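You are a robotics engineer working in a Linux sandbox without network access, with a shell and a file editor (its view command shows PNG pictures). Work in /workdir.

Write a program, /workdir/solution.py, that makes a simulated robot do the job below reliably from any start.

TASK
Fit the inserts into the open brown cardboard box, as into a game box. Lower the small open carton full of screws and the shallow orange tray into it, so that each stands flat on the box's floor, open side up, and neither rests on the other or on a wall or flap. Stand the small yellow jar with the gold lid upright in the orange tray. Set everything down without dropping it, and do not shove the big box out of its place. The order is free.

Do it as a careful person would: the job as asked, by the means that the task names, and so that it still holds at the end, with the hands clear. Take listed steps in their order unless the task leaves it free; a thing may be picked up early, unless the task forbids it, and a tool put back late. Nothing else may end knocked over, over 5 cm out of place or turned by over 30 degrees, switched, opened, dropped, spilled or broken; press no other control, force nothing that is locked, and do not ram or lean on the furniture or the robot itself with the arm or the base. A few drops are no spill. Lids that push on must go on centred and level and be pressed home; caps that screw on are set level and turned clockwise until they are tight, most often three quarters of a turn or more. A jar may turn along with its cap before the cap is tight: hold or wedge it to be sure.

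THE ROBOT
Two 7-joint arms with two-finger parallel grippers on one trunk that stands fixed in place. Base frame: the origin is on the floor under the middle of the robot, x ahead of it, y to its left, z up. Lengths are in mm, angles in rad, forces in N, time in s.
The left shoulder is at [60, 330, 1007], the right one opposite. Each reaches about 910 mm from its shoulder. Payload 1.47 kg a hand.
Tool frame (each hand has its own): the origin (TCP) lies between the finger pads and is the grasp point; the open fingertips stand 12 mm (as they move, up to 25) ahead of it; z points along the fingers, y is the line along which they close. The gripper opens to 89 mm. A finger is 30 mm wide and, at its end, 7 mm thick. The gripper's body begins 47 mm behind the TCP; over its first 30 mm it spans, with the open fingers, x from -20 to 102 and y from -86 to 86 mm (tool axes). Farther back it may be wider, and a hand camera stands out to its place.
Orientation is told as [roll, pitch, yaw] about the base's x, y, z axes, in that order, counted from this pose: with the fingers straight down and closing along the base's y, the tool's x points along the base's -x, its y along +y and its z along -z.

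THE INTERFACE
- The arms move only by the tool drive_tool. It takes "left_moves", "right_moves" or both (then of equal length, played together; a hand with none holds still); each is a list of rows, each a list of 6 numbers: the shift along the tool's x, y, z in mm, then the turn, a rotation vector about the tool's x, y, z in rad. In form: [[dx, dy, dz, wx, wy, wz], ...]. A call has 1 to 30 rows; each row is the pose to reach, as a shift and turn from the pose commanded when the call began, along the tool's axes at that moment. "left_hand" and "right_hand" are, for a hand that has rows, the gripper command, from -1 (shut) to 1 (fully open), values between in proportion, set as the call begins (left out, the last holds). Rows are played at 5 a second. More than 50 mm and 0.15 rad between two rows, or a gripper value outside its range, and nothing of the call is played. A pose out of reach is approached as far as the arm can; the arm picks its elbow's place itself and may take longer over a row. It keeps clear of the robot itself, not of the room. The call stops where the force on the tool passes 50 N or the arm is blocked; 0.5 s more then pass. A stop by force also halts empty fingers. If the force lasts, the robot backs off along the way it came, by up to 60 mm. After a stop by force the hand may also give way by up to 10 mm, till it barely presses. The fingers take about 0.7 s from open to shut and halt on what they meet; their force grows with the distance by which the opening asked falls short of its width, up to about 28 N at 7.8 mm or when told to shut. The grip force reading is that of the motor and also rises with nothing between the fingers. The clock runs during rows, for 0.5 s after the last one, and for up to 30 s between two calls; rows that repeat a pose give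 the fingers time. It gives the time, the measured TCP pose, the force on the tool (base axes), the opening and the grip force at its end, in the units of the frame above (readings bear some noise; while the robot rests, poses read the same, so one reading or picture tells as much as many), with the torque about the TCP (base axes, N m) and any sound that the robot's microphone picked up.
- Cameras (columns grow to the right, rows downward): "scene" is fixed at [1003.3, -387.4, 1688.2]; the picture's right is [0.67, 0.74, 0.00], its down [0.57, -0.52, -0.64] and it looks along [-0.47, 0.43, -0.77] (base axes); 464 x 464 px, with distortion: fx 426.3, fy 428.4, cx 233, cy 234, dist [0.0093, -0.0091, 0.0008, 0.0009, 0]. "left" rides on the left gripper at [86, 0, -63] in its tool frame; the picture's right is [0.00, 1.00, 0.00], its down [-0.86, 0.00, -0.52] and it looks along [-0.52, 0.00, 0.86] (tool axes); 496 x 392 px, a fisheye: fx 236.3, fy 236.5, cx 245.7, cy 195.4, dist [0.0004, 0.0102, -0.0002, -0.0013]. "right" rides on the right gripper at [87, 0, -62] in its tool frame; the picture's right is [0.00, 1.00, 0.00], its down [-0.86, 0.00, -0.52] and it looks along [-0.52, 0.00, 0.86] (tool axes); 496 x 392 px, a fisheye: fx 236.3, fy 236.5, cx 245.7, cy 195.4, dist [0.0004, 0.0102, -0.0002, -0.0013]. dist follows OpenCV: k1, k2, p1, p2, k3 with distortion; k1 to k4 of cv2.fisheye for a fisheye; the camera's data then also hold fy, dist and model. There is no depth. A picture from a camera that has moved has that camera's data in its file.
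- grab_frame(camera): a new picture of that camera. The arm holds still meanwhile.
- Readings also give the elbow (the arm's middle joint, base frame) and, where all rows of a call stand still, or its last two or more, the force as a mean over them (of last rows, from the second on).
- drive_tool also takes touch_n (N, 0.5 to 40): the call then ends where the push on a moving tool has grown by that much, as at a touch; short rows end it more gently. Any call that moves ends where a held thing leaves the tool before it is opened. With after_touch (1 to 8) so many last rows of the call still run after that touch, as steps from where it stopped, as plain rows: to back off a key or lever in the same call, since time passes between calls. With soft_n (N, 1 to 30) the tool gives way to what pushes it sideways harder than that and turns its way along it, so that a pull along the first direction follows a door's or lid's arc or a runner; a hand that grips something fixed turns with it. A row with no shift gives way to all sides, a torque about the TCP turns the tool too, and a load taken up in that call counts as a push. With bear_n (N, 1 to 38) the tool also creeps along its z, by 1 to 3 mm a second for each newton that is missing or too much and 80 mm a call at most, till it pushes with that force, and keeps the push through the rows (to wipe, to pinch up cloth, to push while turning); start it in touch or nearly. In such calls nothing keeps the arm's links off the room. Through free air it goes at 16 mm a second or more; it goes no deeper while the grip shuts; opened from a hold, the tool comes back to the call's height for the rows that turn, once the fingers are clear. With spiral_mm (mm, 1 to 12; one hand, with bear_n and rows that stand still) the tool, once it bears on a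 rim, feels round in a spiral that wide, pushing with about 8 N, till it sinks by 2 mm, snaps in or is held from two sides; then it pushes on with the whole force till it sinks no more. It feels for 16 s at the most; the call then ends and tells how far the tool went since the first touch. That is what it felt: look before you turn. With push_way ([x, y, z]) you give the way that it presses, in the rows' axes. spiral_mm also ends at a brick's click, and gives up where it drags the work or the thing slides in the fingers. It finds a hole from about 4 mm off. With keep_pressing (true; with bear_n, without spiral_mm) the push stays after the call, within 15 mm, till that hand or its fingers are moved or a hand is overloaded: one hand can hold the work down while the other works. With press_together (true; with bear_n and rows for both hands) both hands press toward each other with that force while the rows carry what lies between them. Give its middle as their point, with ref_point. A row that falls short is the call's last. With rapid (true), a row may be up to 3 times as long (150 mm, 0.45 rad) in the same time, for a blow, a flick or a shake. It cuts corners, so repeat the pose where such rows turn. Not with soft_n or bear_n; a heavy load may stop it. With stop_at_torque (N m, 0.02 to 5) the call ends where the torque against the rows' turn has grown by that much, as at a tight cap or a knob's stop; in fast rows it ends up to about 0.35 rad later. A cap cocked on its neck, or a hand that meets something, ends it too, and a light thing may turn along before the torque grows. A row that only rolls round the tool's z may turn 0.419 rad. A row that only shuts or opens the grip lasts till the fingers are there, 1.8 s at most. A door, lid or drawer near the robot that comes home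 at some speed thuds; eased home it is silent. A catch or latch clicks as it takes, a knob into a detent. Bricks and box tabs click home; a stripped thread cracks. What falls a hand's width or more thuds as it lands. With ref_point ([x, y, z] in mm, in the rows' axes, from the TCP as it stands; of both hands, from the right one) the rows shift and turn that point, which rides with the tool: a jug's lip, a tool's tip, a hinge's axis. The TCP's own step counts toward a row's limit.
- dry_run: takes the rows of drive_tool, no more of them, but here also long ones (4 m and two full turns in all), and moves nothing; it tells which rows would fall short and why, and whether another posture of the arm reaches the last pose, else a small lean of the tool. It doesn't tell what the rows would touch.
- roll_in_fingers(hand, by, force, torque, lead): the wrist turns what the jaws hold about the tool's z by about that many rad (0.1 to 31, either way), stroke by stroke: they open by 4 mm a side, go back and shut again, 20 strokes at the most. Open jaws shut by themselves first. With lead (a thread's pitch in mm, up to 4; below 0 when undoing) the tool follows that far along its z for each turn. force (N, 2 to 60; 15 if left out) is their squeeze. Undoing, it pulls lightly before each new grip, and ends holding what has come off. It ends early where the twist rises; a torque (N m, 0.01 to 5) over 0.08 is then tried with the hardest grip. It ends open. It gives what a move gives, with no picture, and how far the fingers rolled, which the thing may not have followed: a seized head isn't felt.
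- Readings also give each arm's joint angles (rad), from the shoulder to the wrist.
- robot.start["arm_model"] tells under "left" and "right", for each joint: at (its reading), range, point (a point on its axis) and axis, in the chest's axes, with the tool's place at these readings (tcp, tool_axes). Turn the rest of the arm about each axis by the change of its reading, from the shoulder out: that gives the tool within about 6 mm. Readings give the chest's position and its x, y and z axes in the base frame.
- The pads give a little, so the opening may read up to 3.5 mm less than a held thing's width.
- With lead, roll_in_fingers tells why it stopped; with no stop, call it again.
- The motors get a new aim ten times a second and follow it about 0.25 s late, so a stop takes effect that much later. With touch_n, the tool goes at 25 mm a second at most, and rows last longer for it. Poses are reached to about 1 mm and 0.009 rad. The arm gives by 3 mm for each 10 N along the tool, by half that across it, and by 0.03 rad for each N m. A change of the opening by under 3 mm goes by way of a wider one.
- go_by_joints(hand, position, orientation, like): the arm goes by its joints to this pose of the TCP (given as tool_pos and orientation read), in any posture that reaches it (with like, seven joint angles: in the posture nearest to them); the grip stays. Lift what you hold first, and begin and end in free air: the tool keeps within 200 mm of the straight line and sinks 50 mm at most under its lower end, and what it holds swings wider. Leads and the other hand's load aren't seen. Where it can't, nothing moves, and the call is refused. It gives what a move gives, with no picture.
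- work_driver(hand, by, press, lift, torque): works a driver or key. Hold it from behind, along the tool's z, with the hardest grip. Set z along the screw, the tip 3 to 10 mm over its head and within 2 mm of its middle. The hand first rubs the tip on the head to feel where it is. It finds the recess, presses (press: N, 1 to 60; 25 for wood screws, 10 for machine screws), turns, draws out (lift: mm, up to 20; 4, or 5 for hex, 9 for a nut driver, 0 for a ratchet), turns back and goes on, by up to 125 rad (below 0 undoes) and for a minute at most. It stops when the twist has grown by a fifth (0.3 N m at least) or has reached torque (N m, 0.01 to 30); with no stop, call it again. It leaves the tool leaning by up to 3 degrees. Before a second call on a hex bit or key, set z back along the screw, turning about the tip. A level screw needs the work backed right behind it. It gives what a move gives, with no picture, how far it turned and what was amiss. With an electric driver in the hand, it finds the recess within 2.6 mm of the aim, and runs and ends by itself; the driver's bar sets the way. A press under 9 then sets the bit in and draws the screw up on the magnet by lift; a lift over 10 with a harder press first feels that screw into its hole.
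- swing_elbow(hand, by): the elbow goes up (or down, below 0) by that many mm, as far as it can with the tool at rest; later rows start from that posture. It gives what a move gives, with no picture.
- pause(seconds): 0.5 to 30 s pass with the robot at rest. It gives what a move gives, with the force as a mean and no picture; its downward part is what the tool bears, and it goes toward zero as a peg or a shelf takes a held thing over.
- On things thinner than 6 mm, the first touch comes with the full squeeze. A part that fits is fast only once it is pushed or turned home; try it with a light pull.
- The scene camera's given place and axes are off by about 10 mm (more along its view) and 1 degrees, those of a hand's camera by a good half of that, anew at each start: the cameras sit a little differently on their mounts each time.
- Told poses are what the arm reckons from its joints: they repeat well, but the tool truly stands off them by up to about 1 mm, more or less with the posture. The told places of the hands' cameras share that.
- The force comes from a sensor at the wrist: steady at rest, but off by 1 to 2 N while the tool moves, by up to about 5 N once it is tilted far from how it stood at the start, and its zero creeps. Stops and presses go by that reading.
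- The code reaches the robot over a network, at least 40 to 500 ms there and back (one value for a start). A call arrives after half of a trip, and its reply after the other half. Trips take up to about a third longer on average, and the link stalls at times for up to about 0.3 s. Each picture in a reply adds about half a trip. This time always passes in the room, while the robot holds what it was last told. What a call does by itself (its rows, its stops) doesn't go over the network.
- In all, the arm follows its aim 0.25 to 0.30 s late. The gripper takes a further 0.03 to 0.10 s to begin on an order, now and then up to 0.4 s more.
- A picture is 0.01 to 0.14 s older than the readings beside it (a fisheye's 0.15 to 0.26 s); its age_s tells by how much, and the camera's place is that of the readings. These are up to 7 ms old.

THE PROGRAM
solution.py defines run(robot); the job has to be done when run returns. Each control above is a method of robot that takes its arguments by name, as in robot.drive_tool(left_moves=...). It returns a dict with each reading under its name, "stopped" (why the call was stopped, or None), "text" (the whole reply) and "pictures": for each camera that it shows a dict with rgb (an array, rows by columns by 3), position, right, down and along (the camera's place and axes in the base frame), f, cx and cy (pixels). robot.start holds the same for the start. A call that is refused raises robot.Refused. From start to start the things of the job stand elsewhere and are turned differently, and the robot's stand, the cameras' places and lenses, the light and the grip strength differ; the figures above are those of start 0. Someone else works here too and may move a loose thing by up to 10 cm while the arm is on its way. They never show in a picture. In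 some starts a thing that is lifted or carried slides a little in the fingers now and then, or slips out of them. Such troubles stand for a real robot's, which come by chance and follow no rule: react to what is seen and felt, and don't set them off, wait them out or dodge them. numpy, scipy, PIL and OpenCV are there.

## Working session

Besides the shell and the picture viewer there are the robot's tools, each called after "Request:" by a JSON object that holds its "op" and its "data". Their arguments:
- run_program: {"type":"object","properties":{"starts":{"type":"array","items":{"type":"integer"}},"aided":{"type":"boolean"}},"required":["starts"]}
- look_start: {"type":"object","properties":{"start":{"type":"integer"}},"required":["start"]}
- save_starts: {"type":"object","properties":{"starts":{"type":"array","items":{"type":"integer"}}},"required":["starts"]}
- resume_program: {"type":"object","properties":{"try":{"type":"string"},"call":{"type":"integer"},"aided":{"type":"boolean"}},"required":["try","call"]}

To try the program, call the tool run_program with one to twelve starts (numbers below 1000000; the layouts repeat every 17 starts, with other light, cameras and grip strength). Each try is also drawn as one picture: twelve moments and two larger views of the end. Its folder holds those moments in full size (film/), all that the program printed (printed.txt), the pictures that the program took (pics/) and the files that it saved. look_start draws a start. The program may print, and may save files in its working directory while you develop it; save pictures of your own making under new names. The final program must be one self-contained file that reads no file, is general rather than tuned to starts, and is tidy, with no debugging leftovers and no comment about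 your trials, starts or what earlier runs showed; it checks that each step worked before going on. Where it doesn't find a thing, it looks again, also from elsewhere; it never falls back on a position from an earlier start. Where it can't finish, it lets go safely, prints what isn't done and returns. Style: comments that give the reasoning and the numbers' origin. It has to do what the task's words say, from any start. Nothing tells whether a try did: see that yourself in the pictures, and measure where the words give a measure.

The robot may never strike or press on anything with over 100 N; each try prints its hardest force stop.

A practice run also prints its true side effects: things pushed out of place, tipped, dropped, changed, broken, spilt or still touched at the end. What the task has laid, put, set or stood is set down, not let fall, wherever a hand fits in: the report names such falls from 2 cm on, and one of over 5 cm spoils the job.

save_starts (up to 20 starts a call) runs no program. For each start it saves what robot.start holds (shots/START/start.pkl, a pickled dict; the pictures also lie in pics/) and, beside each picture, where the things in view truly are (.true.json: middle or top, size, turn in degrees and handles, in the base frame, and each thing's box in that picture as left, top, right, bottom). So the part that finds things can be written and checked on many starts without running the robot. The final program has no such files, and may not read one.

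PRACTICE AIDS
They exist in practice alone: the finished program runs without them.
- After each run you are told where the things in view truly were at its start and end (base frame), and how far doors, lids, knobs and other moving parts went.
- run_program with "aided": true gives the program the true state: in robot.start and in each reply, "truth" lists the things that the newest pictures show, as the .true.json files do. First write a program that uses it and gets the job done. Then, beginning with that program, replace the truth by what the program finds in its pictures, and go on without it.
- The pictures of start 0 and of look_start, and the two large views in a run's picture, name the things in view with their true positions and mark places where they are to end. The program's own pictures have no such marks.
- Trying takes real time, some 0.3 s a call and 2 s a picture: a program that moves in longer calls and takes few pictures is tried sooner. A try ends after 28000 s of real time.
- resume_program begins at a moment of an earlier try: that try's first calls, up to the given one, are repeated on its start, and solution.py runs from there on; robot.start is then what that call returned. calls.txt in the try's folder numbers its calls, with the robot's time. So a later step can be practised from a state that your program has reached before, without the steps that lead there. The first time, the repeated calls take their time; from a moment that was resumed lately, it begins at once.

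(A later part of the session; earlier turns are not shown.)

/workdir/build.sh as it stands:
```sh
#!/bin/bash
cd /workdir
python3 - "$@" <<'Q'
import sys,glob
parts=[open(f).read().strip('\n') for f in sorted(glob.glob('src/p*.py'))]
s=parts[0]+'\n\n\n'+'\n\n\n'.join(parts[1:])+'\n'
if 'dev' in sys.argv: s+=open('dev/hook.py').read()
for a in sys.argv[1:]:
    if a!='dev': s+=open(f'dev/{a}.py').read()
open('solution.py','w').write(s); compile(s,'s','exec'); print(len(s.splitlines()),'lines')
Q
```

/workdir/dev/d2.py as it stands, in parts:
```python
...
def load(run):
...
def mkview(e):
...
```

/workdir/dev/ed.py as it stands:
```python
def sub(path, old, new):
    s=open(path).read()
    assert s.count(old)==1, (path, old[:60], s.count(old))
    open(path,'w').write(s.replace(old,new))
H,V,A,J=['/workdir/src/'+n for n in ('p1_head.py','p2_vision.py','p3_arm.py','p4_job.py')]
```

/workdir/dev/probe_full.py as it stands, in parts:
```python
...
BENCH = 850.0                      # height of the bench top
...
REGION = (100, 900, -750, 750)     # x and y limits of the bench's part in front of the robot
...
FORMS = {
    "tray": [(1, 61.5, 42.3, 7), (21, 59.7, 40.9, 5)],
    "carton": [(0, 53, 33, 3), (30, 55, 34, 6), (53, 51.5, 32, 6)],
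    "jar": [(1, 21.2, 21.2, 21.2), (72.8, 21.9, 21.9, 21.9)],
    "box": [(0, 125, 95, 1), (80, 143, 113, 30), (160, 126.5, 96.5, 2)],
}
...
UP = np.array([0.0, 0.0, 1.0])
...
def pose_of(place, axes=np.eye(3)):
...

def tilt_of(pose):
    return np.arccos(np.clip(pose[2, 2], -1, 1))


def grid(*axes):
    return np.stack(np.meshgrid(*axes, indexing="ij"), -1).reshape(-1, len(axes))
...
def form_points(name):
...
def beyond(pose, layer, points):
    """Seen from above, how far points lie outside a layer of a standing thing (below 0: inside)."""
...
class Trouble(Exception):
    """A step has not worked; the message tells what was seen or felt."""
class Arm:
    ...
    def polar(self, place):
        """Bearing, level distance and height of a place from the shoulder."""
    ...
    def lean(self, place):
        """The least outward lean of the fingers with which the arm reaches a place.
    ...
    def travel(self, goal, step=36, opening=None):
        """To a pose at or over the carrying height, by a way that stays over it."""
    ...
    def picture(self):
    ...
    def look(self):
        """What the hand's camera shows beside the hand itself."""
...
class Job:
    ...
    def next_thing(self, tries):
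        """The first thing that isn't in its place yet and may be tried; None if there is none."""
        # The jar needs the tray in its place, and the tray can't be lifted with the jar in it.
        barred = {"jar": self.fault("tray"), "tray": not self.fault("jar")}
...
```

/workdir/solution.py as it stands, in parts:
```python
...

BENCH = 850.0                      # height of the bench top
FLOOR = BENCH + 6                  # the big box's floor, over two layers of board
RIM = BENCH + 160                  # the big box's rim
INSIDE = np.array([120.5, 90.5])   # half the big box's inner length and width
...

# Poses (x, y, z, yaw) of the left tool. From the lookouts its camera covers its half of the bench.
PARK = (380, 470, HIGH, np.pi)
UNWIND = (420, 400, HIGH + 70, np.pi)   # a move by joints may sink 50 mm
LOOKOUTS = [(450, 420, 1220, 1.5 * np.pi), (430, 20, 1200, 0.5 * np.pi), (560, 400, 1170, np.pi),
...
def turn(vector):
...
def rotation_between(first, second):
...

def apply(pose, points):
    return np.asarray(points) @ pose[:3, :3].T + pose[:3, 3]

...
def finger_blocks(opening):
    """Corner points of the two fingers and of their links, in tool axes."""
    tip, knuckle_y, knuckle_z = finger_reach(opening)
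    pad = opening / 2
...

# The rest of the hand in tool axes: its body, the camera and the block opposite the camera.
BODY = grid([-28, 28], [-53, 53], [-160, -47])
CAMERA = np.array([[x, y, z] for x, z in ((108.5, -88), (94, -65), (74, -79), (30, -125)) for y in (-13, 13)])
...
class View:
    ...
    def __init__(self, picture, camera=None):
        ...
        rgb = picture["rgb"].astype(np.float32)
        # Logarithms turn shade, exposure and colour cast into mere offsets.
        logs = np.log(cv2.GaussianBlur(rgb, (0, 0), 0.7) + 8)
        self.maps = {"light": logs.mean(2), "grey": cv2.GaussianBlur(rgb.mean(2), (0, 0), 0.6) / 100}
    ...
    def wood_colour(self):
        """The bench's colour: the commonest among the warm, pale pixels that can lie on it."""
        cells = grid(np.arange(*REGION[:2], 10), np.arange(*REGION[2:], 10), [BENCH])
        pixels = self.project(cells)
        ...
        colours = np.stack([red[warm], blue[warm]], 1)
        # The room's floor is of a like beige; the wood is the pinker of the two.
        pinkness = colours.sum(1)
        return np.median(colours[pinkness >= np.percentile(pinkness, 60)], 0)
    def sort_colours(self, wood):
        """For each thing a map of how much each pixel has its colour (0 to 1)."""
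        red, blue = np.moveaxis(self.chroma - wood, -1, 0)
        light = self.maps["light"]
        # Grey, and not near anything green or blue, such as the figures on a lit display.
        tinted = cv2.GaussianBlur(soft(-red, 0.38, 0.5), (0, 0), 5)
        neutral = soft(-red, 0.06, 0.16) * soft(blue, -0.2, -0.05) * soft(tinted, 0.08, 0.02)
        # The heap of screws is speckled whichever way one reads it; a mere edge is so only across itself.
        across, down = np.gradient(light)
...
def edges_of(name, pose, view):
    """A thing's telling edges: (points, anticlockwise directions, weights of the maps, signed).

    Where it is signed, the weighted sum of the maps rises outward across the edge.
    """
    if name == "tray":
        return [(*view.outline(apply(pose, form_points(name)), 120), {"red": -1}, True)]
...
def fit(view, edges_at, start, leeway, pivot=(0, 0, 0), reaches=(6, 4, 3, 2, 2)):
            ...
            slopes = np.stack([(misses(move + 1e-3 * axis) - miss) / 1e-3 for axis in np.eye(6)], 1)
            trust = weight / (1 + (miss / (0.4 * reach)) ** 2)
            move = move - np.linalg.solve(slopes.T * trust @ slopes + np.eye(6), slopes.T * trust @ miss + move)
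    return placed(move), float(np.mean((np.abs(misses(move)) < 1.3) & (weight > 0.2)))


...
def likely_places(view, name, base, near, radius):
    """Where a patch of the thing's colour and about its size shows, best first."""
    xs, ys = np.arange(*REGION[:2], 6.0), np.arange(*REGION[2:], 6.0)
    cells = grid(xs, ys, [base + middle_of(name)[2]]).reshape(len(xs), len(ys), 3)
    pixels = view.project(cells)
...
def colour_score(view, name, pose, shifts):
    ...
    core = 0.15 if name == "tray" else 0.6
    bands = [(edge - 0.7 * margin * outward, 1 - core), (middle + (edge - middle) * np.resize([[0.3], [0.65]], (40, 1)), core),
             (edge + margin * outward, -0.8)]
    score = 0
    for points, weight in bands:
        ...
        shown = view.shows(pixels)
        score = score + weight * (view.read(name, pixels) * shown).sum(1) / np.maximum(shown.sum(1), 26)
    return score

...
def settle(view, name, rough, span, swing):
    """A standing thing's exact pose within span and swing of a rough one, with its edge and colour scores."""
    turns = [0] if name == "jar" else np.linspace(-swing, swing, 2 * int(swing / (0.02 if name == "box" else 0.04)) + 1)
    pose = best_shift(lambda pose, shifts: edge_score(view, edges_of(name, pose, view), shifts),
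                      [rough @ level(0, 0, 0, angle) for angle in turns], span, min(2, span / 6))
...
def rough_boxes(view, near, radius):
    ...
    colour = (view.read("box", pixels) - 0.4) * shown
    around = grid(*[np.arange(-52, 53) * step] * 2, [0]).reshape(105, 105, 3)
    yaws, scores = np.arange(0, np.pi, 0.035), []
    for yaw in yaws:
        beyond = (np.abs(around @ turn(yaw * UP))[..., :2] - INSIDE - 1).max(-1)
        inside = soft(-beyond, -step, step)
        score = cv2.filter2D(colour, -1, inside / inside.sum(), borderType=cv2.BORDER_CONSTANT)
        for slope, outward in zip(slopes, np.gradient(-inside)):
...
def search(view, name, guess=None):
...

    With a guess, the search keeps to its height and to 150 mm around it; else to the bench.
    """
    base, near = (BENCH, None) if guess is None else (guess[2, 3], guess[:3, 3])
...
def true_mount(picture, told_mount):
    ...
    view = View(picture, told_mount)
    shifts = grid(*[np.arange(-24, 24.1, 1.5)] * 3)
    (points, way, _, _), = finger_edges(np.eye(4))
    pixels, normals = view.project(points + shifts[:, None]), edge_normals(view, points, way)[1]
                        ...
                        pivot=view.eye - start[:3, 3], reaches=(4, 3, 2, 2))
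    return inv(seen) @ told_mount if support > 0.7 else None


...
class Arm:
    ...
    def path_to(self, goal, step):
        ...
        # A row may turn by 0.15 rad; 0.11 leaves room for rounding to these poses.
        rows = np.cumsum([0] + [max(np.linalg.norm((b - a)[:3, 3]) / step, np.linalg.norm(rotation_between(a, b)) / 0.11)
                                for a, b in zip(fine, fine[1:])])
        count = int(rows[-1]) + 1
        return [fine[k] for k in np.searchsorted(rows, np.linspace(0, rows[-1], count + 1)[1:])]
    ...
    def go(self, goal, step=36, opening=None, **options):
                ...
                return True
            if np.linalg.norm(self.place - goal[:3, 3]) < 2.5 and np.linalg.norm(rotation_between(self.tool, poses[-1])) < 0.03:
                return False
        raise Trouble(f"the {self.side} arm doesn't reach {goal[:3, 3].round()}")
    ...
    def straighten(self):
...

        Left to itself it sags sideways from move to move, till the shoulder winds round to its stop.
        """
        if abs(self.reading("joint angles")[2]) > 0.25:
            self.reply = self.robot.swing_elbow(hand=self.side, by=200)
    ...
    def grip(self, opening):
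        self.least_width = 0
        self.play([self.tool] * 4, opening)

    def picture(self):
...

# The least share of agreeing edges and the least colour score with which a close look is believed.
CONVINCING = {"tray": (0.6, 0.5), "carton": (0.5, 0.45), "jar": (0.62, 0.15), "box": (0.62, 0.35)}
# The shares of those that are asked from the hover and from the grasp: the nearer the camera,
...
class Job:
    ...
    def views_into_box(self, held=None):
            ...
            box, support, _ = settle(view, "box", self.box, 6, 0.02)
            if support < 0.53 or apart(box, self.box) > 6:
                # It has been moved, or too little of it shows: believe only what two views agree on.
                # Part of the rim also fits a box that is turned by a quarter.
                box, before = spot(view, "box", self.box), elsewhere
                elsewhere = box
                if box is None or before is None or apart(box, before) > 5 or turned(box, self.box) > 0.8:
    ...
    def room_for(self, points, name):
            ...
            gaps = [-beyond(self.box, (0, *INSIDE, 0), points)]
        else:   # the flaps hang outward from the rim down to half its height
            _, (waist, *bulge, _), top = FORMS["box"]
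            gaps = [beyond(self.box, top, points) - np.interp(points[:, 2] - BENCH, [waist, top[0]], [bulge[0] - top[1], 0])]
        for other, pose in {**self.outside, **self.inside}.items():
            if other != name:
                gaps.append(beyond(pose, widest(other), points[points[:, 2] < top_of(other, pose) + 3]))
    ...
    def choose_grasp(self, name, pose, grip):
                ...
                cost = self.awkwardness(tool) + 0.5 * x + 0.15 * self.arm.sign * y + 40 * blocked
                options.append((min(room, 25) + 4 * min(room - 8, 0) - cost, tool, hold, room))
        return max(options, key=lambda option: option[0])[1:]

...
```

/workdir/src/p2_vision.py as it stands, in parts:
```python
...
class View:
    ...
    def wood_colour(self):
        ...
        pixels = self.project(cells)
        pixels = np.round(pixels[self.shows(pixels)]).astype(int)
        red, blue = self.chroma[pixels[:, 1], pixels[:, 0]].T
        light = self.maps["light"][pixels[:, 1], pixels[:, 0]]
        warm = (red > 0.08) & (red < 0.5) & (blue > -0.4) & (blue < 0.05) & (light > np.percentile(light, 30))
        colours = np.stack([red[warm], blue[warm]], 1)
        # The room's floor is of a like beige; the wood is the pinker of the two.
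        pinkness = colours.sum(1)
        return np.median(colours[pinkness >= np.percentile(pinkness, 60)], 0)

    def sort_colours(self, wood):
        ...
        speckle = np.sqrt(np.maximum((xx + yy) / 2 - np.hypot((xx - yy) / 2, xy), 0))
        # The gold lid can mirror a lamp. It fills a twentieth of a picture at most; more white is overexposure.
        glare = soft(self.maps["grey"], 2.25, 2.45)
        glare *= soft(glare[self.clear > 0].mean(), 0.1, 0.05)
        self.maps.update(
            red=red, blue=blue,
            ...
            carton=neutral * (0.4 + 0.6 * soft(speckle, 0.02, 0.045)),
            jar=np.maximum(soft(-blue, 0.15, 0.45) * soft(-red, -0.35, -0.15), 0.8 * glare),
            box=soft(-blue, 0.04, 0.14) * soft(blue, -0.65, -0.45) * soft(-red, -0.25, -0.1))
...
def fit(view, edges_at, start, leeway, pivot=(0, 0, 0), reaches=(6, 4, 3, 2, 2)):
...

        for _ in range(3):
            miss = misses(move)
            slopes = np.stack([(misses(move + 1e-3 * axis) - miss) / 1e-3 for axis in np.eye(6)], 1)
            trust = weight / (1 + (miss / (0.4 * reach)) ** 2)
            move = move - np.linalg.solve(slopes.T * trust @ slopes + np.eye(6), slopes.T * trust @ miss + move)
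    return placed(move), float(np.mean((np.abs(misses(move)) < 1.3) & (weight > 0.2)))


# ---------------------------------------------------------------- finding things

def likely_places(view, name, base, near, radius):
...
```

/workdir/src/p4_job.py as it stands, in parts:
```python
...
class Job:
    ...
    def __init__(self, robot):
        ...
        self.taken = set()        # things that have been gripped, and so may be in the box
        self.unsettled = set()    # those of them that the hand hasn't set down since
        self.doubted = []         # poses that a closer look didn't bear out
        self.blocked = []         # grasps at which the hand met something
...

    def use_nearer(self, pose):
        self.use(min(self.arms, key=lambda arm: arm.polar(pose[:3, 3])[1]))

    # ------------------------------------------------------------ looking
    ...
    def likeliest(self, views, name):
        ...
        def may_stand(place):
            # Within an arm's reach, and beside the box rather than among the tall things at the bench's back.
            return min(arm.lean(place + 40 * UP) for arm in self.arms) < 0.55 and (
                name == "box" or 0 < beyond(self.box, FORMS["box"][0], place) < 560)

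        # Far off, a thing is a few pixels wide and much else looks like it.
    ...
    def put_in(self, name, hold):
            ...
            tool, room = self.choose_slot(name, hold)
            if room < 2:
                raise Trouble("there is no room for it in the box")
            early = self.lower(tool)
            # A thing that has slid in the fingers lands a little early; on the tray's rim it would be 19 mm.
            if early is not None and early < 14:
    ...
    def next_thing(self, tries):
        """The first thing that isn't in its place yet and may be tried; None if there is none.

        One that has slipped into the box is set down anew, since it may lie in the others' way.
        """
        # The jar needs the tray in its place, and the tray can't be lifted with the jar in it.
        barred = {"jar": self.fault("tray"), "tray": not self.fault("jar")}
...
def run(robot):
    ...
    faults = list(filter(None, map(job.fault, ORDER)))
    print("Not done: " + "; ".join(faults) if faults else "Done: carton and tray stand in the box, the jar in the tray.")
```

View /workdir/dev/v.png

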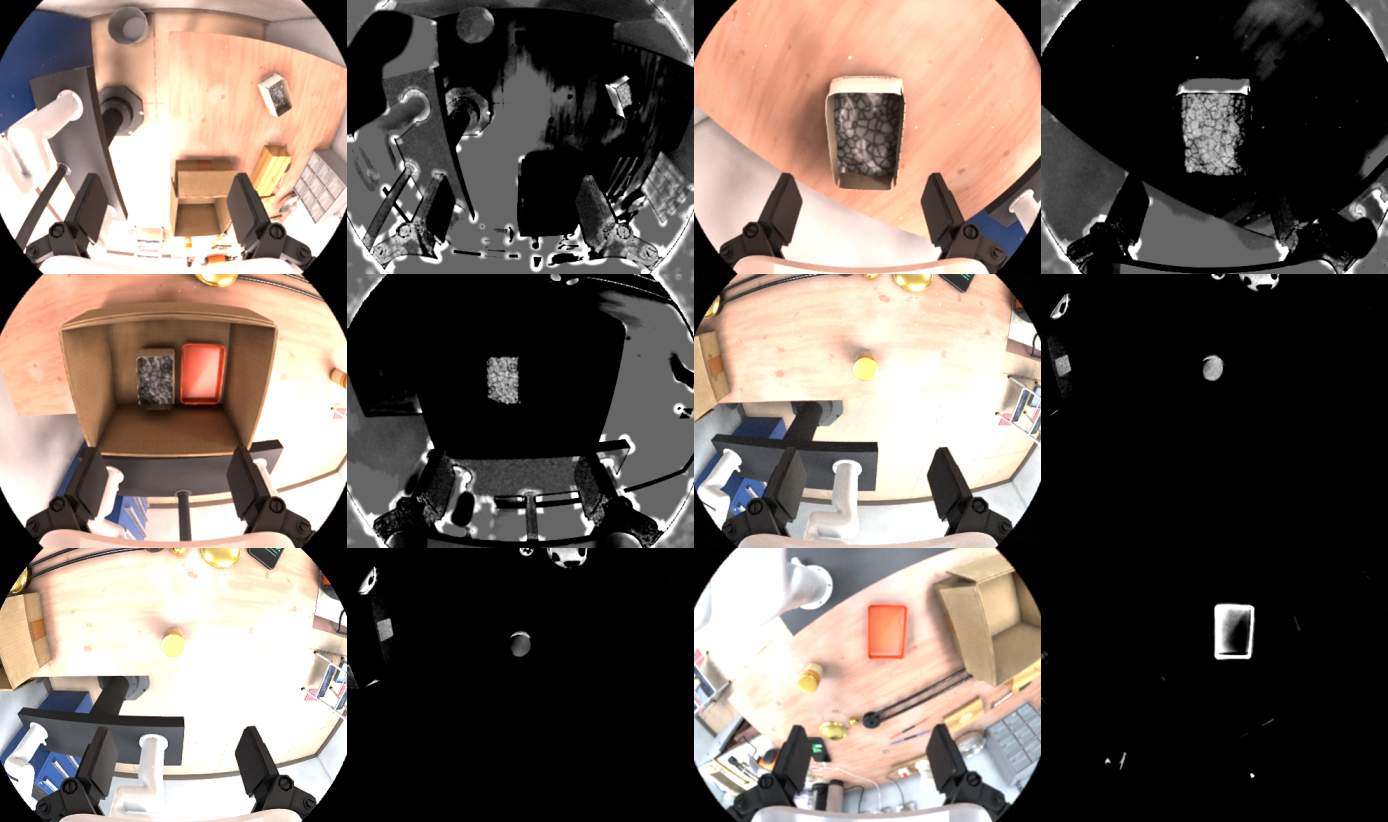

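```bash
cd /workdir && python3 - <<'Q'
exec(open('dev/ed.py').read())
sub(V,'''        pixels = np.round(pixels[self.shows(pixels)]).astype(int)
        red, blue = self.chroma[pixels[:, 1], pixels[:, 0]].T
        light = self.maps["light"][pixels[:, 1], pixels[:, 0]]
        warm = (red > 0.08) & (red < 0.5) & (blue > -0.4) & (blue < 0.05) & (light > np.percentile(light, 30))
''','''        columns, rows = np.round(pixels[self.shows(pixels)]).astype(int).T
        unclipped = self.picture["rgb"][rows, columns, 0] < 248   # overexposure bleaches the red first
        red, blue = self.chroma[rows, columns][unclipped].T
        light = self.maps["light"][rows, columns][unclipped]
        warm = (red > 0.08) & (red < 0.5) & (blue > -0.4) & (blue < 0.05) & (light > np.percentile(light, 30))
''')
sub(J,'''            # Within an arm's reach, and beside the box rather than among the tall things at the bench's back.
            return min(arm.lean(place + 40 * UP) for arm in self.arms) < 0.55 and (
                name == "box" or 0 < beyond(self.box, FORMS["box"][0], place) < 560)
''','''            # Within reach, not on the robot's shoulder, and beside the box, not among the tall things at the back.
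            arm = self.nearer(place)
            return arm.lean(place + 40 * UP) < 0.55 and arm.polar(place)[1] > 120 and (
                name == "box" or 0 < beyond(self.box, FORMS["box"][0], place) < 560)
''')
sub(J,'''    def use_nearer(self, pose):
        self.use(min(self.arms, key=lambda arm: arm.polar(pose[:3, 3])[1]))
''','''    def nearer(self, place):
        return min(self.arms, key=lambda arm: arm.polar(place)[1])
''')
sub(J,'''            for _ in range(3):
                self.use_nearer(guess)
                try:
                    self.arm.travel(self.viewpoint(name, guess), opening=89)
                except Trouble:
                    break
                pose = spot(self.arm.look(), name, guess)
                if pose is None or any(apart(pose, old) < 25 for old in self.doubted):
                    break
''','''            for shift in ([0, 0, 0], [-60, 0, 0], [-20, 60, 0], [-20, -60, 0]):   # glare may spoil any one view
                self.use(self.nearer(guess[:3, 3]))
                try:
                    self.arm.travel(self.viewpoint(name, guess) @ pose_of(shift), opening=89)
                except Trouble:
                    break
                pose = spot(self.arm.look(), name, guess)
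                if pose is None or any(apart(pose, old) < 25 for old in self.doubted):
                    continue
''')
sub(J,'''            if room < 2:
                raise Trouble("there is no room for it in the box")
''','''            if room < 2:
                self.unsettled.update(self.inside)
                raise Trouble("there is no room for it in the box")
''')
sub(J,'''        self.unsettled = set()    # those of them that the hand hasn't set down since
''','''        self.unsettled = set()    # things to set down anew: they slipped, or they stand in the way
''')
sub(J,'''        """The first thing that isn't in its place yet and may be tried; None if there is none.

        One that has slipped into the box is set down anew, since it may lie in the others' way.
        """
''','''        """The first thing that isn't in its place yet and may be tried; None if there is none."""
''')
Q
export OMP_NUM_THREADS=1 OPENBLAS_NUM_THREADS=1; python3 dev/bench.py 240 014 017
```

```text
skip /workdir/runs/014_start101 IndexError('list index out of range')
boxin          155/155 maxerr 4.4 min [0.65 0.05] med [0.83 0.7 ]
find box       22/23 maxerr 2.0 min [0.72 0.16] med [0.82 0.9 ] 014:110@4
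find carton    24/26 maxerr 5.4 min [0.56 0.06] med [0.71 0.73] 014:103@14 014:110@11
find jar       19/25 maxerr 3.2 min [0.6  0.07] med [0.74 0.42] 014:104@17 014:105@20 014:108@20 014:111@17 017:122@24 017:125@21
find tray      32/33 maxerr 7.3 min [0.59 0.56] med [0.87 0.77] 014:104@5 017:124@5 017:124@8 017:124@9
grasp carton   24/26 maxerr 1.8 min [0.52 0.02] med [0.59 0.47] 014:103@16 014:110@13
grasp jar      25/25 maxerr 2.3 min [0.72 0.42] med [0.83 0.61]
grasp tray     25/25 maxerr 4.6 min [0.73 0.76] med [0.87 0.89]
hover carton   22/26 maxerr 1.9 min [0.58 0.02] med [0.71 0.71] 014:103@15 014:108@12 014:110@12 017:123@17
hover jar      25/25 maxerr 1.9 min [0.75 0.39] med [0.82 0.68]
hover tray     31/31 maxerr 3.9 min [0.63 0.59] med [0.87 0.82]
in box         1/1 maxerr 6.1 min [0.85 0.55] med [0.85 0.55] 017:121@24
in carton      53/58 maxerr 4.7 min [0.71 0.  ] med [0.87 0.79] 014:100@16 014:103@19 014:108@19 014:110@16 017:123@21
in jar         26/26 maxerr 27.9 min [0.63 0.39] med [0.77 0.68] 017:131@22 017:131@23 017:131@24 017:131@25 017:131@26
in tray        80/81 maxerr 7.1 min [0.67 0.5 ] med [0.9  0.73] 014:110@16 017:121@10 017:121@27 017:128@21 017:128@46 017:128@66
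mount          46/46 maxerr 0.3 min [0 0] med [0. 0.]
survey box     23/23 maxerr 13.4 min [0 0] med [0. 0.]
survey carton  22/23 maxerr 15.7 min [0 0] med [0. 0.] 017:128@-1
survey jar     22/23 maxerr 5.5 min [0 0] med [0. 0.] 014:104@-1
survey tray    23/23 maxerr 8.4 min [0 0] med [0. 0.]
```

```bash
cd /workdir && python3 - <<'Q'
exec(open('dev/ed.py').read())
sub(V,'''        columns, rows = np.round(pixels[self.shows(pixels)]).astype(int).T
        unclipped = self.picture["rgb"][rows, columns, 0] < 248   # overexposure bleaches the red first
        red, blue = self.chroma[rows, columns][unclipped].T
        light = self.maps["light"][rows, columns][unclipped]
''','''        columns, rows = np.round(pixels[self.shows(pixels)]).astype(int).T
        red, blue = self.chroma[rows, columns].T
        light = self.maps["light"][rows, columns]
''')
Q
export OMP_NUM_THREADS=1 OPENBLAS_NUM_THREADS=1; ONLY=jar python3 dev/bench.py 240 014 017;  ONLY=jar python3 dev/bench.py 0 014 017 021
```

```text
skip /workdir/runs/014_start101 IndexError('list index out of range')
find jar       18/25 maxerr 3.2 min [0.6  0.07] med [0.72 0.37] 014:104@17 014:105@20 014:108@20 014:111@17 017:122@24 017:125@21
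grasp jar      25/25 maxerr 2.3 min [0.72 0.44] med [0.83 0.6 ]
hover jar      25/25 maxerr 1.9 min [0.75 0.39] med [0.82 0.67]
in jar         26/26 maxerr 27.9 min [0.63 0.39] med [0.77 0.67] 017:131@22 017:131@23 017:131@24 017:131@25 017:131@26
survey jar     22/23 maxerr 5.5 min [0 0] med [0. 0.] 014:104@-1
skip /workdir/runs/014_start101 IndexError('list index out of range')
find jar       30/31 maxerr 3.1 min [0.67 0.06] med [0.87 0.6 ] 021:178@36
grasp jar      31/31 maxerr 2.3 min [0.68 0.44] med [0.82 0.6 ]
hover jar      31/31 maxerr 1.6 min [0.75 0.39] med [0.88 0.66]
in jar         32/32 maxerr 27.2 min [0.62 0.51] med [0.78 0.7 ] 017:131@22 017:131@23 017:131@24 017:131@25 017:131@26
survey jar     29/29 maxerr 5.2 min [0 0] med [0. 0.]
```

```bash
cd /workdir && python3 - <<'Q'
exec(open('dev/ed.py').read())
sub(V,'''        glare *= soft(glare[self.clear > 0].mean(), 0.1, 0.05)
''','''        glare *= np.interp(glare[self.clear > 0].mean(), [0.05, 0.1], [0.8, float(__import__("os").environ.get("GL", 0.35))])
''')
sub(V,"0.8 * glare),","glare),")
Q
export OMP_NUM_THREADS=1 OPENBLAS_NUM_THREADS=1; for g in 0.25 0.4; do echo $g; GL=$g ONLY=jar python3 dev/bench.py 240 014 017 021_start178 | grep -E "^(find|survey|hover)"; done; GL=0.3 ONLY=jar python3 dev/bench.py 0 021_start178 017_start123
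```

```text
0.25
find jar       24/26 maxerr 3.2 min [0.6  0.15] med [0.75 0.32] 014:108@20 017:127@16
hover jar      26/26 maxerr 1.9 min [0.75 0.36] med [0.82 0.62]
survey jar     23/24 maxerr 5.5 min [0 0] med [0. 0.] 014:104@-1
0.4
find jar       25/26 maxerr 3.2 min [0.6  0.15] med [0.75 0.35] 014:109@17
hover jar      26/26 maxerr 1.9 min [0.75 0.35] med [0.82 0.58]
survey jar     22/24 maxerr 5.5 min [0 0] med [0. 0.] 014:104@-1 014:111@-1
find jar       2/2 maxerr 1.9 min [0.67 0.25] med [0.78 0.3 ]
grasp jar      2/2 maxerr 1.0 min [0.68 0.42] med [0.74 0.51]
hover jar      2/2 maxerr 0.7 min [0.78 0.36] med [0.8 0.4]
in jar         2/2 maxerr 1.6 min [0.72 0.57] med [0.78 0.6 ]
survey jar     2/2 maxerr 3.7 min [0 0] med [0. 0.]
```

```bash
cd /workdir && python3 - <<'Q'
exec(open('dev/ed.py').read())
sub(V,'''float(__import__("os").environ.get("GL", 0.35))''','0.3')
sub(V,'''        # The gold lid can mirror a lamp. It fills a twentieth of a picture at most; more white is overexposure.
''','''        # White counts for the gold lid, which can mirror a lamp. But the lid fills a twentieth of a picture
        # at most, so more white than that is overexposure and counts for less.
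''')
sub(J,"([0, 0, 0], [-60, 0, 0], [-20, 60, 0], [-20, -60, 0])","([0, 0, 0], [40, 0, 0], [0, 60, 0], [0, -60, 0])")
Q
cat > dev/t4.py <<'Q'
exec(open('/workdir/dev/d2.py').read())
def wood(v,pct,lo=30):
    cells = grid(np.arange(*REGION[:2], 10), np.arange(*REGION[2:], 10), [BENCH])
    pixels = v.project(cells)
    columns, rows = np.round(pixels[v.shows(pixels)]).astype(int).T
    red, blue = v.chroma[rows, columns].T
    light = v.maps["light"][rows, columns]
    warm = (red > 0.08) & (red < 0.5) & (blue > -0.4) & (blue < 0.05) & (light > np.percentile(light, lo))
    c = np.stack([red[warm], blue[warm]], 1); p=c.sum(1)
    return np.median(c[p >= np.percentile(p, pct)], 0)
R=[]
for run in sorted(glob.glob('/workdir/runs/01[3-7]_start*')):
    try: L,M=load(run)
    except Exception: continue
    for e in L:
        if e['tag'].endswith('survey/look'):
            v=mkview(e); g=240/np.percentile(e['pic']['rgb'].mean(2)[40:300,80:420],75)
            v2=mkview(dict(e,pic=dict(e['pic'],rgb=np.clip(e['pic']['rgb']*g,0,255).astype(np.uint8))))
            w=wood(v,60); R.append([wood(x,p)-w for x,p in ((v2,60),(v,80),(v2,80),(v,90),(v2,90))])
R=np.array(R); np.set_printoptions(precision=3)
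for k,n in enumerate(('over60','norm80','over80','norm90','over90')): print(n,np.percentile(R[:,k,0],[0,5,50,95,100]),np.percentile(R[:,k,1],[0,5,50,95,100]))
Q
python3 dev/t4.py; export OMP_NUM_THREADS=1 OPENBLAS_NUM_THREADS=1; python3 dev/bench.py 75 014
```

```text
over60 [-0.091 -0.042  0.001  0.016  0.024] [-0.026 -0.019 -0.008  0.     0.02 ]
norm80 [-0.002  0.003  0.012  0.023  0.032] [-0.017 -0.009 -0.002  0.006  0.01 ]
over80 [-0.071 -0.001  0.018  0.03   0.049] [-0.03  -0.021 -0.009 -0.004  0.016]
norm90 [0.    0.007 0.02  0.035 0.043] [-0.015 -0.01  -0.001  0.021  0.062]
over90 [-0.027  0.006  0.028  0.042  0.068] [-0.027 -0.018 -0.008  0.088  0.141]
skip /workdir/runs/014_start101 IndexError('list index out of range')
boxin          66/66 maxerr 4.4 min [0.72 0.41] med [0.85 0.58]
find box       11/11 maxerr 2.3 min [0.75 0.73] med [0.83 0.81]
find carton    12/12 maxerr 5.3 min [0.61 0.78] med [0.68 0.85]
find jar       11/11 maxerr 2.6 min [0.78 0.27] med [0.85 0.55]
find tray      14/14 maxerr 4.0 min [0.92 0.96] med [0.97 0.98]
grasp carton   12/12 maxerr 1.7 min [0.52 0.31] med [0.58 0.49]
grasp jar      11/11 maxerr 2.6 min [0.75 0.47] med [0.82 0.55]
grasp tray     11/11 maxerr 2.3 min [0.74 0.88] med [0.85 0.98]
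hover carton   12/12 maxerr 1.9 min [0.63 0.56] med [0.72 0.73]
hover jar      11/11 maxerr 1.5 min [0.83 0.58] med [0.86 0.61]
hover tray     14/14 maxerr 2.8 min [0.85 0.9 ] med [0.91 0.99]
in carton      22/22 maxerr 3.3 min [0.73 0.72] med [0.84 0.76]
in jar         11/11 maxerr 1.9 min [0.65 0.56] med [0.82 0.62]
in tray        33/33 maxerr 4.2 min [0.73 0.7 ] med [0.88 0.83]
mount          22/22 maxerr 0.3 min [0 0] med [0. 0.]
survey box     11/11 maxerr 6.9 min [0 0] med [0. 0.]
survey carton  11/11 maxerr 3.6 min [0 0] med [0. 0.]
survey jar     11/11 maxerr 3.7 min [0 0] med [0. 0.]
survey tray    11/11 maxerr 4.5 min [0 0] med [0. 0.]
```

```bash
cd /workdir && sed -i 's/np.percentile(pinkness, 60)/np.percentile(pinkness, 75)/' src/p2_vision.py && cat runs/017_start131/printed.txt runs/017_start128/printed.txt; export OMP_NUM_THREADS=1 OPENBLAS_NUM_THREADS=1; python3 dev/bench.py 240 014 017 | cut -c1-130
```

```text
INJECT ('jar', 'overbox') /workdir/runs/017_start131
jar: it slipped out of the fingers
jar: there is no room for the hand beside it
jar: there is no room for the hand beside it
jar: there is no room for the hand beside it
jar: there is no room for the hand beside it
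jar: there is no room for the hand beside it
Not done: the jar isn't standing in the tray
INJECT ('jar', 'inbox') /workdir/runs/017_start128
jar: it slipped out of the fingers
jar: the jar is nowhere to be seen
jar: it isn't seen where it was
jar: the jar is nowhere to be seen
jar: the jar is nowhere to be seen
jar: it isn't seen where it was
Not done: the jar isn't seen standing in the box
boxin          155/155 maxerr 4.4 min [0.65 0.48] med [0.83 0.67]
find box       23/23 maxerr 2.2 min [0.72 0.82] med [0.82 0.89]
find carton    26/26 maxerr 5.4 min [0.54 0.54] med [0.71 0.8 ]
find jar       23/25 maxerr 3.2 min [0.6  0.15] med [0.72 0.35] 014:108@20 017:127@16
find tray      32/33 maxerr 7.3 min [0.59 0.56] med [0.87 0.73] 014:104@5 017:124@5 017:124@8 017:124@9
grasp carton   26/26 maxerr 176.3 min [0.52 0.25] med [0.59 0.52] 014:110@13
grasp jar      25/25 maxerr 2.3 min [0.72 0.42] med [0.83 0.55]
grasp tray     25/25 maxerr 3.6 min [0.73 0.75] med [0.87 0.86]
hover carton   26/26 maxerr 1.9 min [0.58 0.42] med [0.7  0.76]
hover jar      25/25 maxerr 1.9 min [0.75 0.37] med [0.82 0.61]
hover tray     31/31 maxerr 3.9 min [0.63 0.59] med [0.87 0.8 ]
in box         1/1 maxerr 6.1 min [0.85 0.55] med [0.85 0.55] 017:121@24
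in carton      57/58 maxerr 4.7 min [0.71 0.37] med [0.87 0.8 ] 014:110@16
in jar         26/26 maxerr 27.9 min [0.63 0.45] med [0.77 0.69] 017:131@22 017:131@23 017:131@24 017:131@25 017:131@26
in tray        81/81 maxerr 7.1 min [0.67 0.59] med [0.9  0.74] 017:121@10 017:121@27 017:128@21 017:128@46 017:128@66 017:128@89
mount          46/46 maxerr 0.3 min [0 0] med [0. 0.]
survey box     23/23 maxerr 13.4 min [0 0] med [0. 0.]
survey carton  22/23 maxerr 3.9 min [0 0] med [0. 0.] 017:128@-1
survey jar     22/23 maxerr 5.5 min [0 0] med [0. 0.] 014:104@-1
survey tray    23/23 maxerr 8.4 min [0 0] med [0. 0.]
```

```bash
cd /workdir && export OMP_NUM_THREADS=1 OPENBLAS_NUM_THREADS=1; python3 dev/bench.py 0 013 015 021 | cut -c1-130
```

```text
boxin          124/124 maxerr 3.8 min [0.58 0.43] med [0.83 0.64]
find box       30/30 maxerr 2.0 min [0.7  0.74] med [0.8  0.86]
find carton    34/34 maxerr 4.9 min [0.59 0.77] med [0.72 0.9 ]
find jar       30/30 maxerr 2.7 min [0.8  0.24] med [0.85 0.61]
find tray      37/37 maxerr 4.3 min [0.75 0.8 ] med [0.97 0.98]
grasp carton   32/32 maxerr 8.1 min [0.41 0.26] med [0.61 0.59] 021:175@17
grasp jar      30/30 maxerr 1.7 min [0.65 0.53] med [0.83 0.6 ]
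grasp tray     34/34 maxerr 4.1 min [0.74 0.87] med [0.84 0.99]
hover box      1/1 maxerr 1.1 min [0.55 0.41] med [0.55 0.41]
hover carton   48/48 maxerr 2.9 min [0.62 0.61] med [0.74 0.79]
hover jar      42/42 maxerr 3.3 min [0.69 0.45] med [0.88 0.66]
hover tray     52/52 maxerr 4.3 min [0.55 0.78] med [0.91 0.98]
in carton      50/50 maxerr 3.1 min [0.63 0.71] med [0.85 0.8 ]
in jar         18/18 maxerr 2.8 min [0.65 0.35] med [0.79 0.7 ]
in tray        84/84 maxerr 6.0 min [0.76 0.64] med [0.91 0.78]
mount          60/60 maxerr 0.0 min [0 0] med [0. 0.]
survey box     30/30 maxerr 12.0 min [0 0] med [0. 0.]
survey carton  30/30 maxerr 5.0 min [0 0] med [0. 0.]
survey jar     30/30 maxerr 6.3 min [0 0] med [0. 0.]
survey tray    29/30 maxerr 5.5 min [0 0] med [0. 0.] 021:178@-1
```

```bash
cd /workdir && python3 - <<'Q'
exec(open('dev/ed.py').read())
sub(H,'''BENCH = 850.0                      # height of the bench top
''','''# Heights and sizes are as measured on the bench and the things; where they stand is found by looking.
BENCH = 850.0                      # height of the bench top
''')
sub(H,'''# Poses (x, y, z, yaw) of the left tool. From the lookouts its camera covers its half of the bench.
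PARK = (380, 470, HIGH, np.pi)
''','''# Poses (x, y, z, yaw) of the left tool. Parked, it is out of the other arm's way to the box;
# from the lookouts its camera covers its half of the bench, and sees behind the box from each side.
PARK = (380, 470, HIGH, np.pi)
''')
sub(H,'''    """Corner points of the two fingers and of their links, in tool axes."""
''','''    """Corner points of the two fingers (30 mm wide, up to 14 thick) and of their links, in tool axes."""
''')
sub(H,'''# The rest of the hand in tool axes: its body, the camera and the block opposite the camera.
''','''# The rest of the hand in tool axes, as the other cameras show it: its body, which begins 47 mm
# behind the TCP, the camera on its bracket and the block opposite the camera.
''')
sub(V,'''        # Logarithms turn shade, exposure and colour cast into mere offsets.
''','''        # Logarithms turn shade, exposure and colour cast into mere offsets; the 8 keeps dark grain small.
''')
sub(V,'''        # The room's floor is of a like beige; the wood is the pinker of the two.
''','''        # The room's floor is of a like beige, and so is wood in glare; the true wood is the pinkest quarter.
''')
sub(V,'''        """The bench's colour: the commonest among the warm, pale pixels that can lie on it."""
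''','''        """The bench's colour, from the warm, pale pixels that can lie on it."""
''')
sub(V,'''        """For each thing a map of how much each pixel has its colour (0 to 1)."""
''','''        """For each thing a map of how much each pixel has its colour (0 to 1).

        Colours are the logarithms of red and of blue over green, less the wood's. On that scale the
        tray is 0.4 or more redder, grey steel 0.2 less red, gold and yellow 0.45 or more less blue, and
        cardboard 0.15 to 0.45 less blue. Each ramp runs from the wood's own scatter to such a value.
        """
''')
sub(V,'''    """A thing's telling edges: (points, anticlockwise directions, weights of the maps, signed).

    Where it is signed, the weighted sum of the maps rises outward across the edge.
''','''    """A thing's telling edges: (points, anticlockwise directions, weights of the maps, signed).

    Where it is signed, the weighted sum of the maps rises outward across the edge. The weights bring
    a clear edge to a step of about 0.3; grain and the wood's figure stay under 0.04.
''')
sub(V,'''            trust = weight / (1 + (miss / (0.4 * reach)) ** 2)
''','''            trust = weight / (1 + (miss / (0.4 * reach)) ** 2)   # stray edges count for little
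''')
sub(V,'''    return placed(move), float(np.mean((np.abs(misses(move)) < 1.3) & (weight > 0.2)))
''','''    # A point agrees if a real edge lies within half a blurred edge's width of it.
    return placed(move), float(np.mean((np.abs(misses(move)) < 1.3) & (weight > 0.2)))
''')
sub(V,'''    xs, ys = np.arange(*REGION[:2], 6.0), np.arange(*REGION[2:], 6.0)
''','''    xs, ys = np.arange(*REGION[:2], 6.0), np.arange(*REGION[2:], 6.0)   # seven cells across the smallest thing
''')
sub(V,'''    bands = [(edge - 0.7 * margin * outward, 1 - core), (middle + (edge - middle) * np.resize([[0.3], [0.65]], (40, 1)), core),
             (edge + margin * outward, -0.8)]
''','''    bands = [(middle + (edge - middle) * np.resize([[0.3], [0.65]], (40, 1)), core),
             (edge - 0.7 * margin * outward, 1 - core), (edge + margin * outward, -0.8)]
''')
sub(V,'''        score = score + weight * (view.read(name, pixels) * shown).sum(1) / np.maximum(shown.sum(1), 26)
''','''        # Up to a third of the 40 points may be hidden without loss.
        score = score + weight * (view.read(name, pixels) * shown).sum(1) / np.maximum(shown.sum(1), 26)
''')
sub(V,'''    turns = [0] if name == "jar" else np.linspace(-swing, swing, 2 * int(swing / (0.02 if name == "box" else 0.04)) + 1)
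''','''    step = 0.02 if name == "box" else 0.04   # turns that move a corner by 3 mm
    turns = [0] if name == "jar" else np.linspace(-swing, swing, 2 * int(swing / step) + 1)
''')
sub(V,'''    around = grid(*[np.arange(-52, 53) * step] * 2, [0]).reshape(105, 105, 3)
''','''    around = grid(*[np.arange(-52, 53) * step] * 2, [0]).reshape(105, 105, 3)   # holds the rim at any heading
''')
sub(V,'''        beyond = (np.abs(around @ turn(yaw * UP))[..., :2] - INSIDE - 1).max(-1)
        inside = soft(-beyond, -step, step)
''','''        inside = soft((np.abs(around @ turn(yaw * UP))[..., :2] - INSIDE - 1).max(-1), step, -step)
''')
sub(V,'''    With a guess, the search keeps to its height and to 150 mm around it; else to the bench.
''','''    With a guess, the search keeps to its height and to 150 mm around it, since a thing may be moved
    by 100 mm; else it covers the bench.
''')
sub(V,'''    shifts = grid(*[np.arange(-24, 24.1, 1.5)] * 3)
''','''    shifts = grid(*[np.arange(-24, 24.1, 1.5)] * 3)   # four times the usual error
''')
sub(V,'''    return inv(seen) @ told_mount if support > 0.7 else None
''','''    # One finger alone gives a support of 0.5, and leaves the camera's distance open.
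    return inv(seen) @ told_mount if support > 0.7 else None
''')
sub(A,'''        rows = np.cumsum([0] + [max(np.linalg.norm((b - a)[:3, 3]) / step, np.linalg.norm(rotation_between(a, b)) / 0.11)
                                for a, b in zip(fine, fine[1:])])
''','''        rows = np.cumsum([0] + [max(gap(a, b) / [step, 0.11]) for a, b in zip(fine, fine[1:])])
''')
sub(A,'''            if np.linalg.norm(self.place - goal[:3, 3]) < 2.5 and np.linalg.norm(rotation_between(self.tool, poses[-1])) < 0.03:
''','''            if np.all(gap(self.tool, poses[-1]) < [2.5, 0.03]):   # about three times the arm's usual error
''')
sub(H,'''def apply(pose, points):
''','''def gap(first, second):
    """The distance and the angle between two poses."""
    return np.linalg.norm([(first - second)[:3, 3], rotation_between(first, second)], axis=1)


def apply(pose, points):
''')
sub(A,'''        Left to itself it sags sideways from move to move, till the shoulder winds round to its stop.
''','''        Left to itself it sags sideways from move to move, till the shoulder winds round to its stop.
        With the elbow on top, the third and fifth joints read 0 and the first one the wrist's bearing.
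''')
sub(A,'''        self.play([self.tool] * 4, opening)
''','''        self.play([self.tool] * 4, opening)   # 0.8 s, and the 0.5 s after it, cover the fingers' delay and travel
''')
sub(J,'''# The least share of agreeing edges and the least colour score with which a close look is believed.
''','''# The least share of agreeing edges and the least colour score with which a close look is believed:
# about three quarters and a half of what the thing gives in good light. Brass parts have the jar's
# colour but not its outline, so for the jar the edges decide.
''')
sub(J,'''            # Within reach, not on the robot's shoulder, and beside the box, not among the tall things at the back.
''','''            # Within reach, off the robot's shoulder, and beside the box, not among the tall things at the back.
''')
sub(J,'''            if support < 0.53 or apart(box, self.box) > 6:
                # It has been moved, or too little of it shows: believe only what two views agree on.
                # Part of the rim also fits a box that is turned by a quarter.
''','''            if support < 0.53 or apart(box, self.box) > 6:
                # Barely half of its edges agree, or it is off by more than two cameras can differ. So it has
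                # been moved, or too little of it shows: believe only what two views agree on.
                # Part of the rim also fits a box that is turned by a quarter.
''')
sub(J,'''        else:   # the flaps hang outward from the rim down to half its height
            _, (waist, *bulge, _), top = FORMS["box"]
            gaps = [beyond(self.box, top, points) - np.interp(points[:, 2] - BENCH, [waist, top[0]], [bulge[0] - top[1], 0])]
''','''        else:   # the flaps hang outward from the rim down to half its height
            _, waist, top = FORMS["box"]
            flaps = np.interp(points[:, 2] - BENCH, [waist[0], top[0]], [waist[1] - top[1], 0])
            gaps = [beyond(self.box, top, points) - flaps]
''')
sub(J,'''                options.append((min(room, 25) + 4 * min(room - 8, 0) - cost, tool, hold, room))
''','''                # Room beyond 25 mm is of no more use; under 8 mm, errors of measure may use it up.
                options.append((min(room, 25) + 4 * min(room - 8, 0) - cost, tool, hold, room))
''')
Q
./build.sh; awk 'length>120{print FILENAME": "FNR": "length}' solution.py; python3 -m pyflakes solution.py 2>&1 | head; python3 - <<'Q'
import re,ast
s=open('/workdir/solution.py').read()
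for n in ast.walk(ast.parse(s)):
    if isinstance(n,ast.FunctionDef) and len(re.findall(r'\b'+n.name+r'\b',s))<2: print('unused',n.name)
for m in re.findall(r'^([A-Z_]+) =',s,re.M):
    if len(re.findall(r'\b'+m+r'\b',s))<2: print('unused',m)
print(re.findall(r'.*\b(?:trial|starts|earlier|debug|TODO)\b.*',s))
Q
```

```text
1179 lines
solution.py: 1179: 121
python3.13: No module named pyflakes
unused tilt_of
unused run
[]
```

```bash
cd /workdir && python3 - <<'Q'
exec(open('dev/ed.py').read())
sub(H,'''def tilt_of(pose):
    return np.arccos(np.clip(pose[2, 2], -1, 1))


''','')
sub(J,'''    print("Not done: " + "; ".join(faults) if faults else "Done: carton and tray stand in the box, the jar in the tray.")''','''    print("Not done: " + "; ".join(faults) if faults else "Done: carton and tray are in the box, the jar in the tray.")''')
sub(J,"about three quarters and a half of","about two thirds and a half of")
Q
cat > dev/t5.py <<'Q'
exec(open('/workdir/dev/d2.py').read())
R={n:[] for n in FORMS}
for run in sorted(glob.glob('/workdir/runs/015_start*')):
    L,M=load(run)
    for e in L:
        if e['tag'].endswith('find/look'):
            for n,g,p in e['spots']:
                if p is not None:
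                    v=mkview(e); pts=form_points(n); pts=pts.mean(0)+(pts-pts.mean(0))*.7
                    m=v.mask(apply(p,pts))>0; R[n].append([np.median(v.maps[k][m]) for k in('red','blue')])
for n in R: print(n,np.percentile(R[n],[10,50,90],axis=0).T.round(2).tolist())
Q
python3 dev/t5.py; grep -n tilt_of dev/*.py | head -3; ./build.sh dev
```

```text
tray [[0.37, 0.42, 0.56], [-0.18, -0.07, -0.03]]
carton [[-0.23, -0.22, -0.21], [0.13, 0.14, 0.15]]
jar [[-0.08, -0.07, -0.04], [-0.41, -0.4, -0.39]]
box [[-0.04, -0.03, -0.02], [-0.15, -0.14, -0.14]]
dev/probe_full.py:101:def tilt_of(pose):
1212 lines
```

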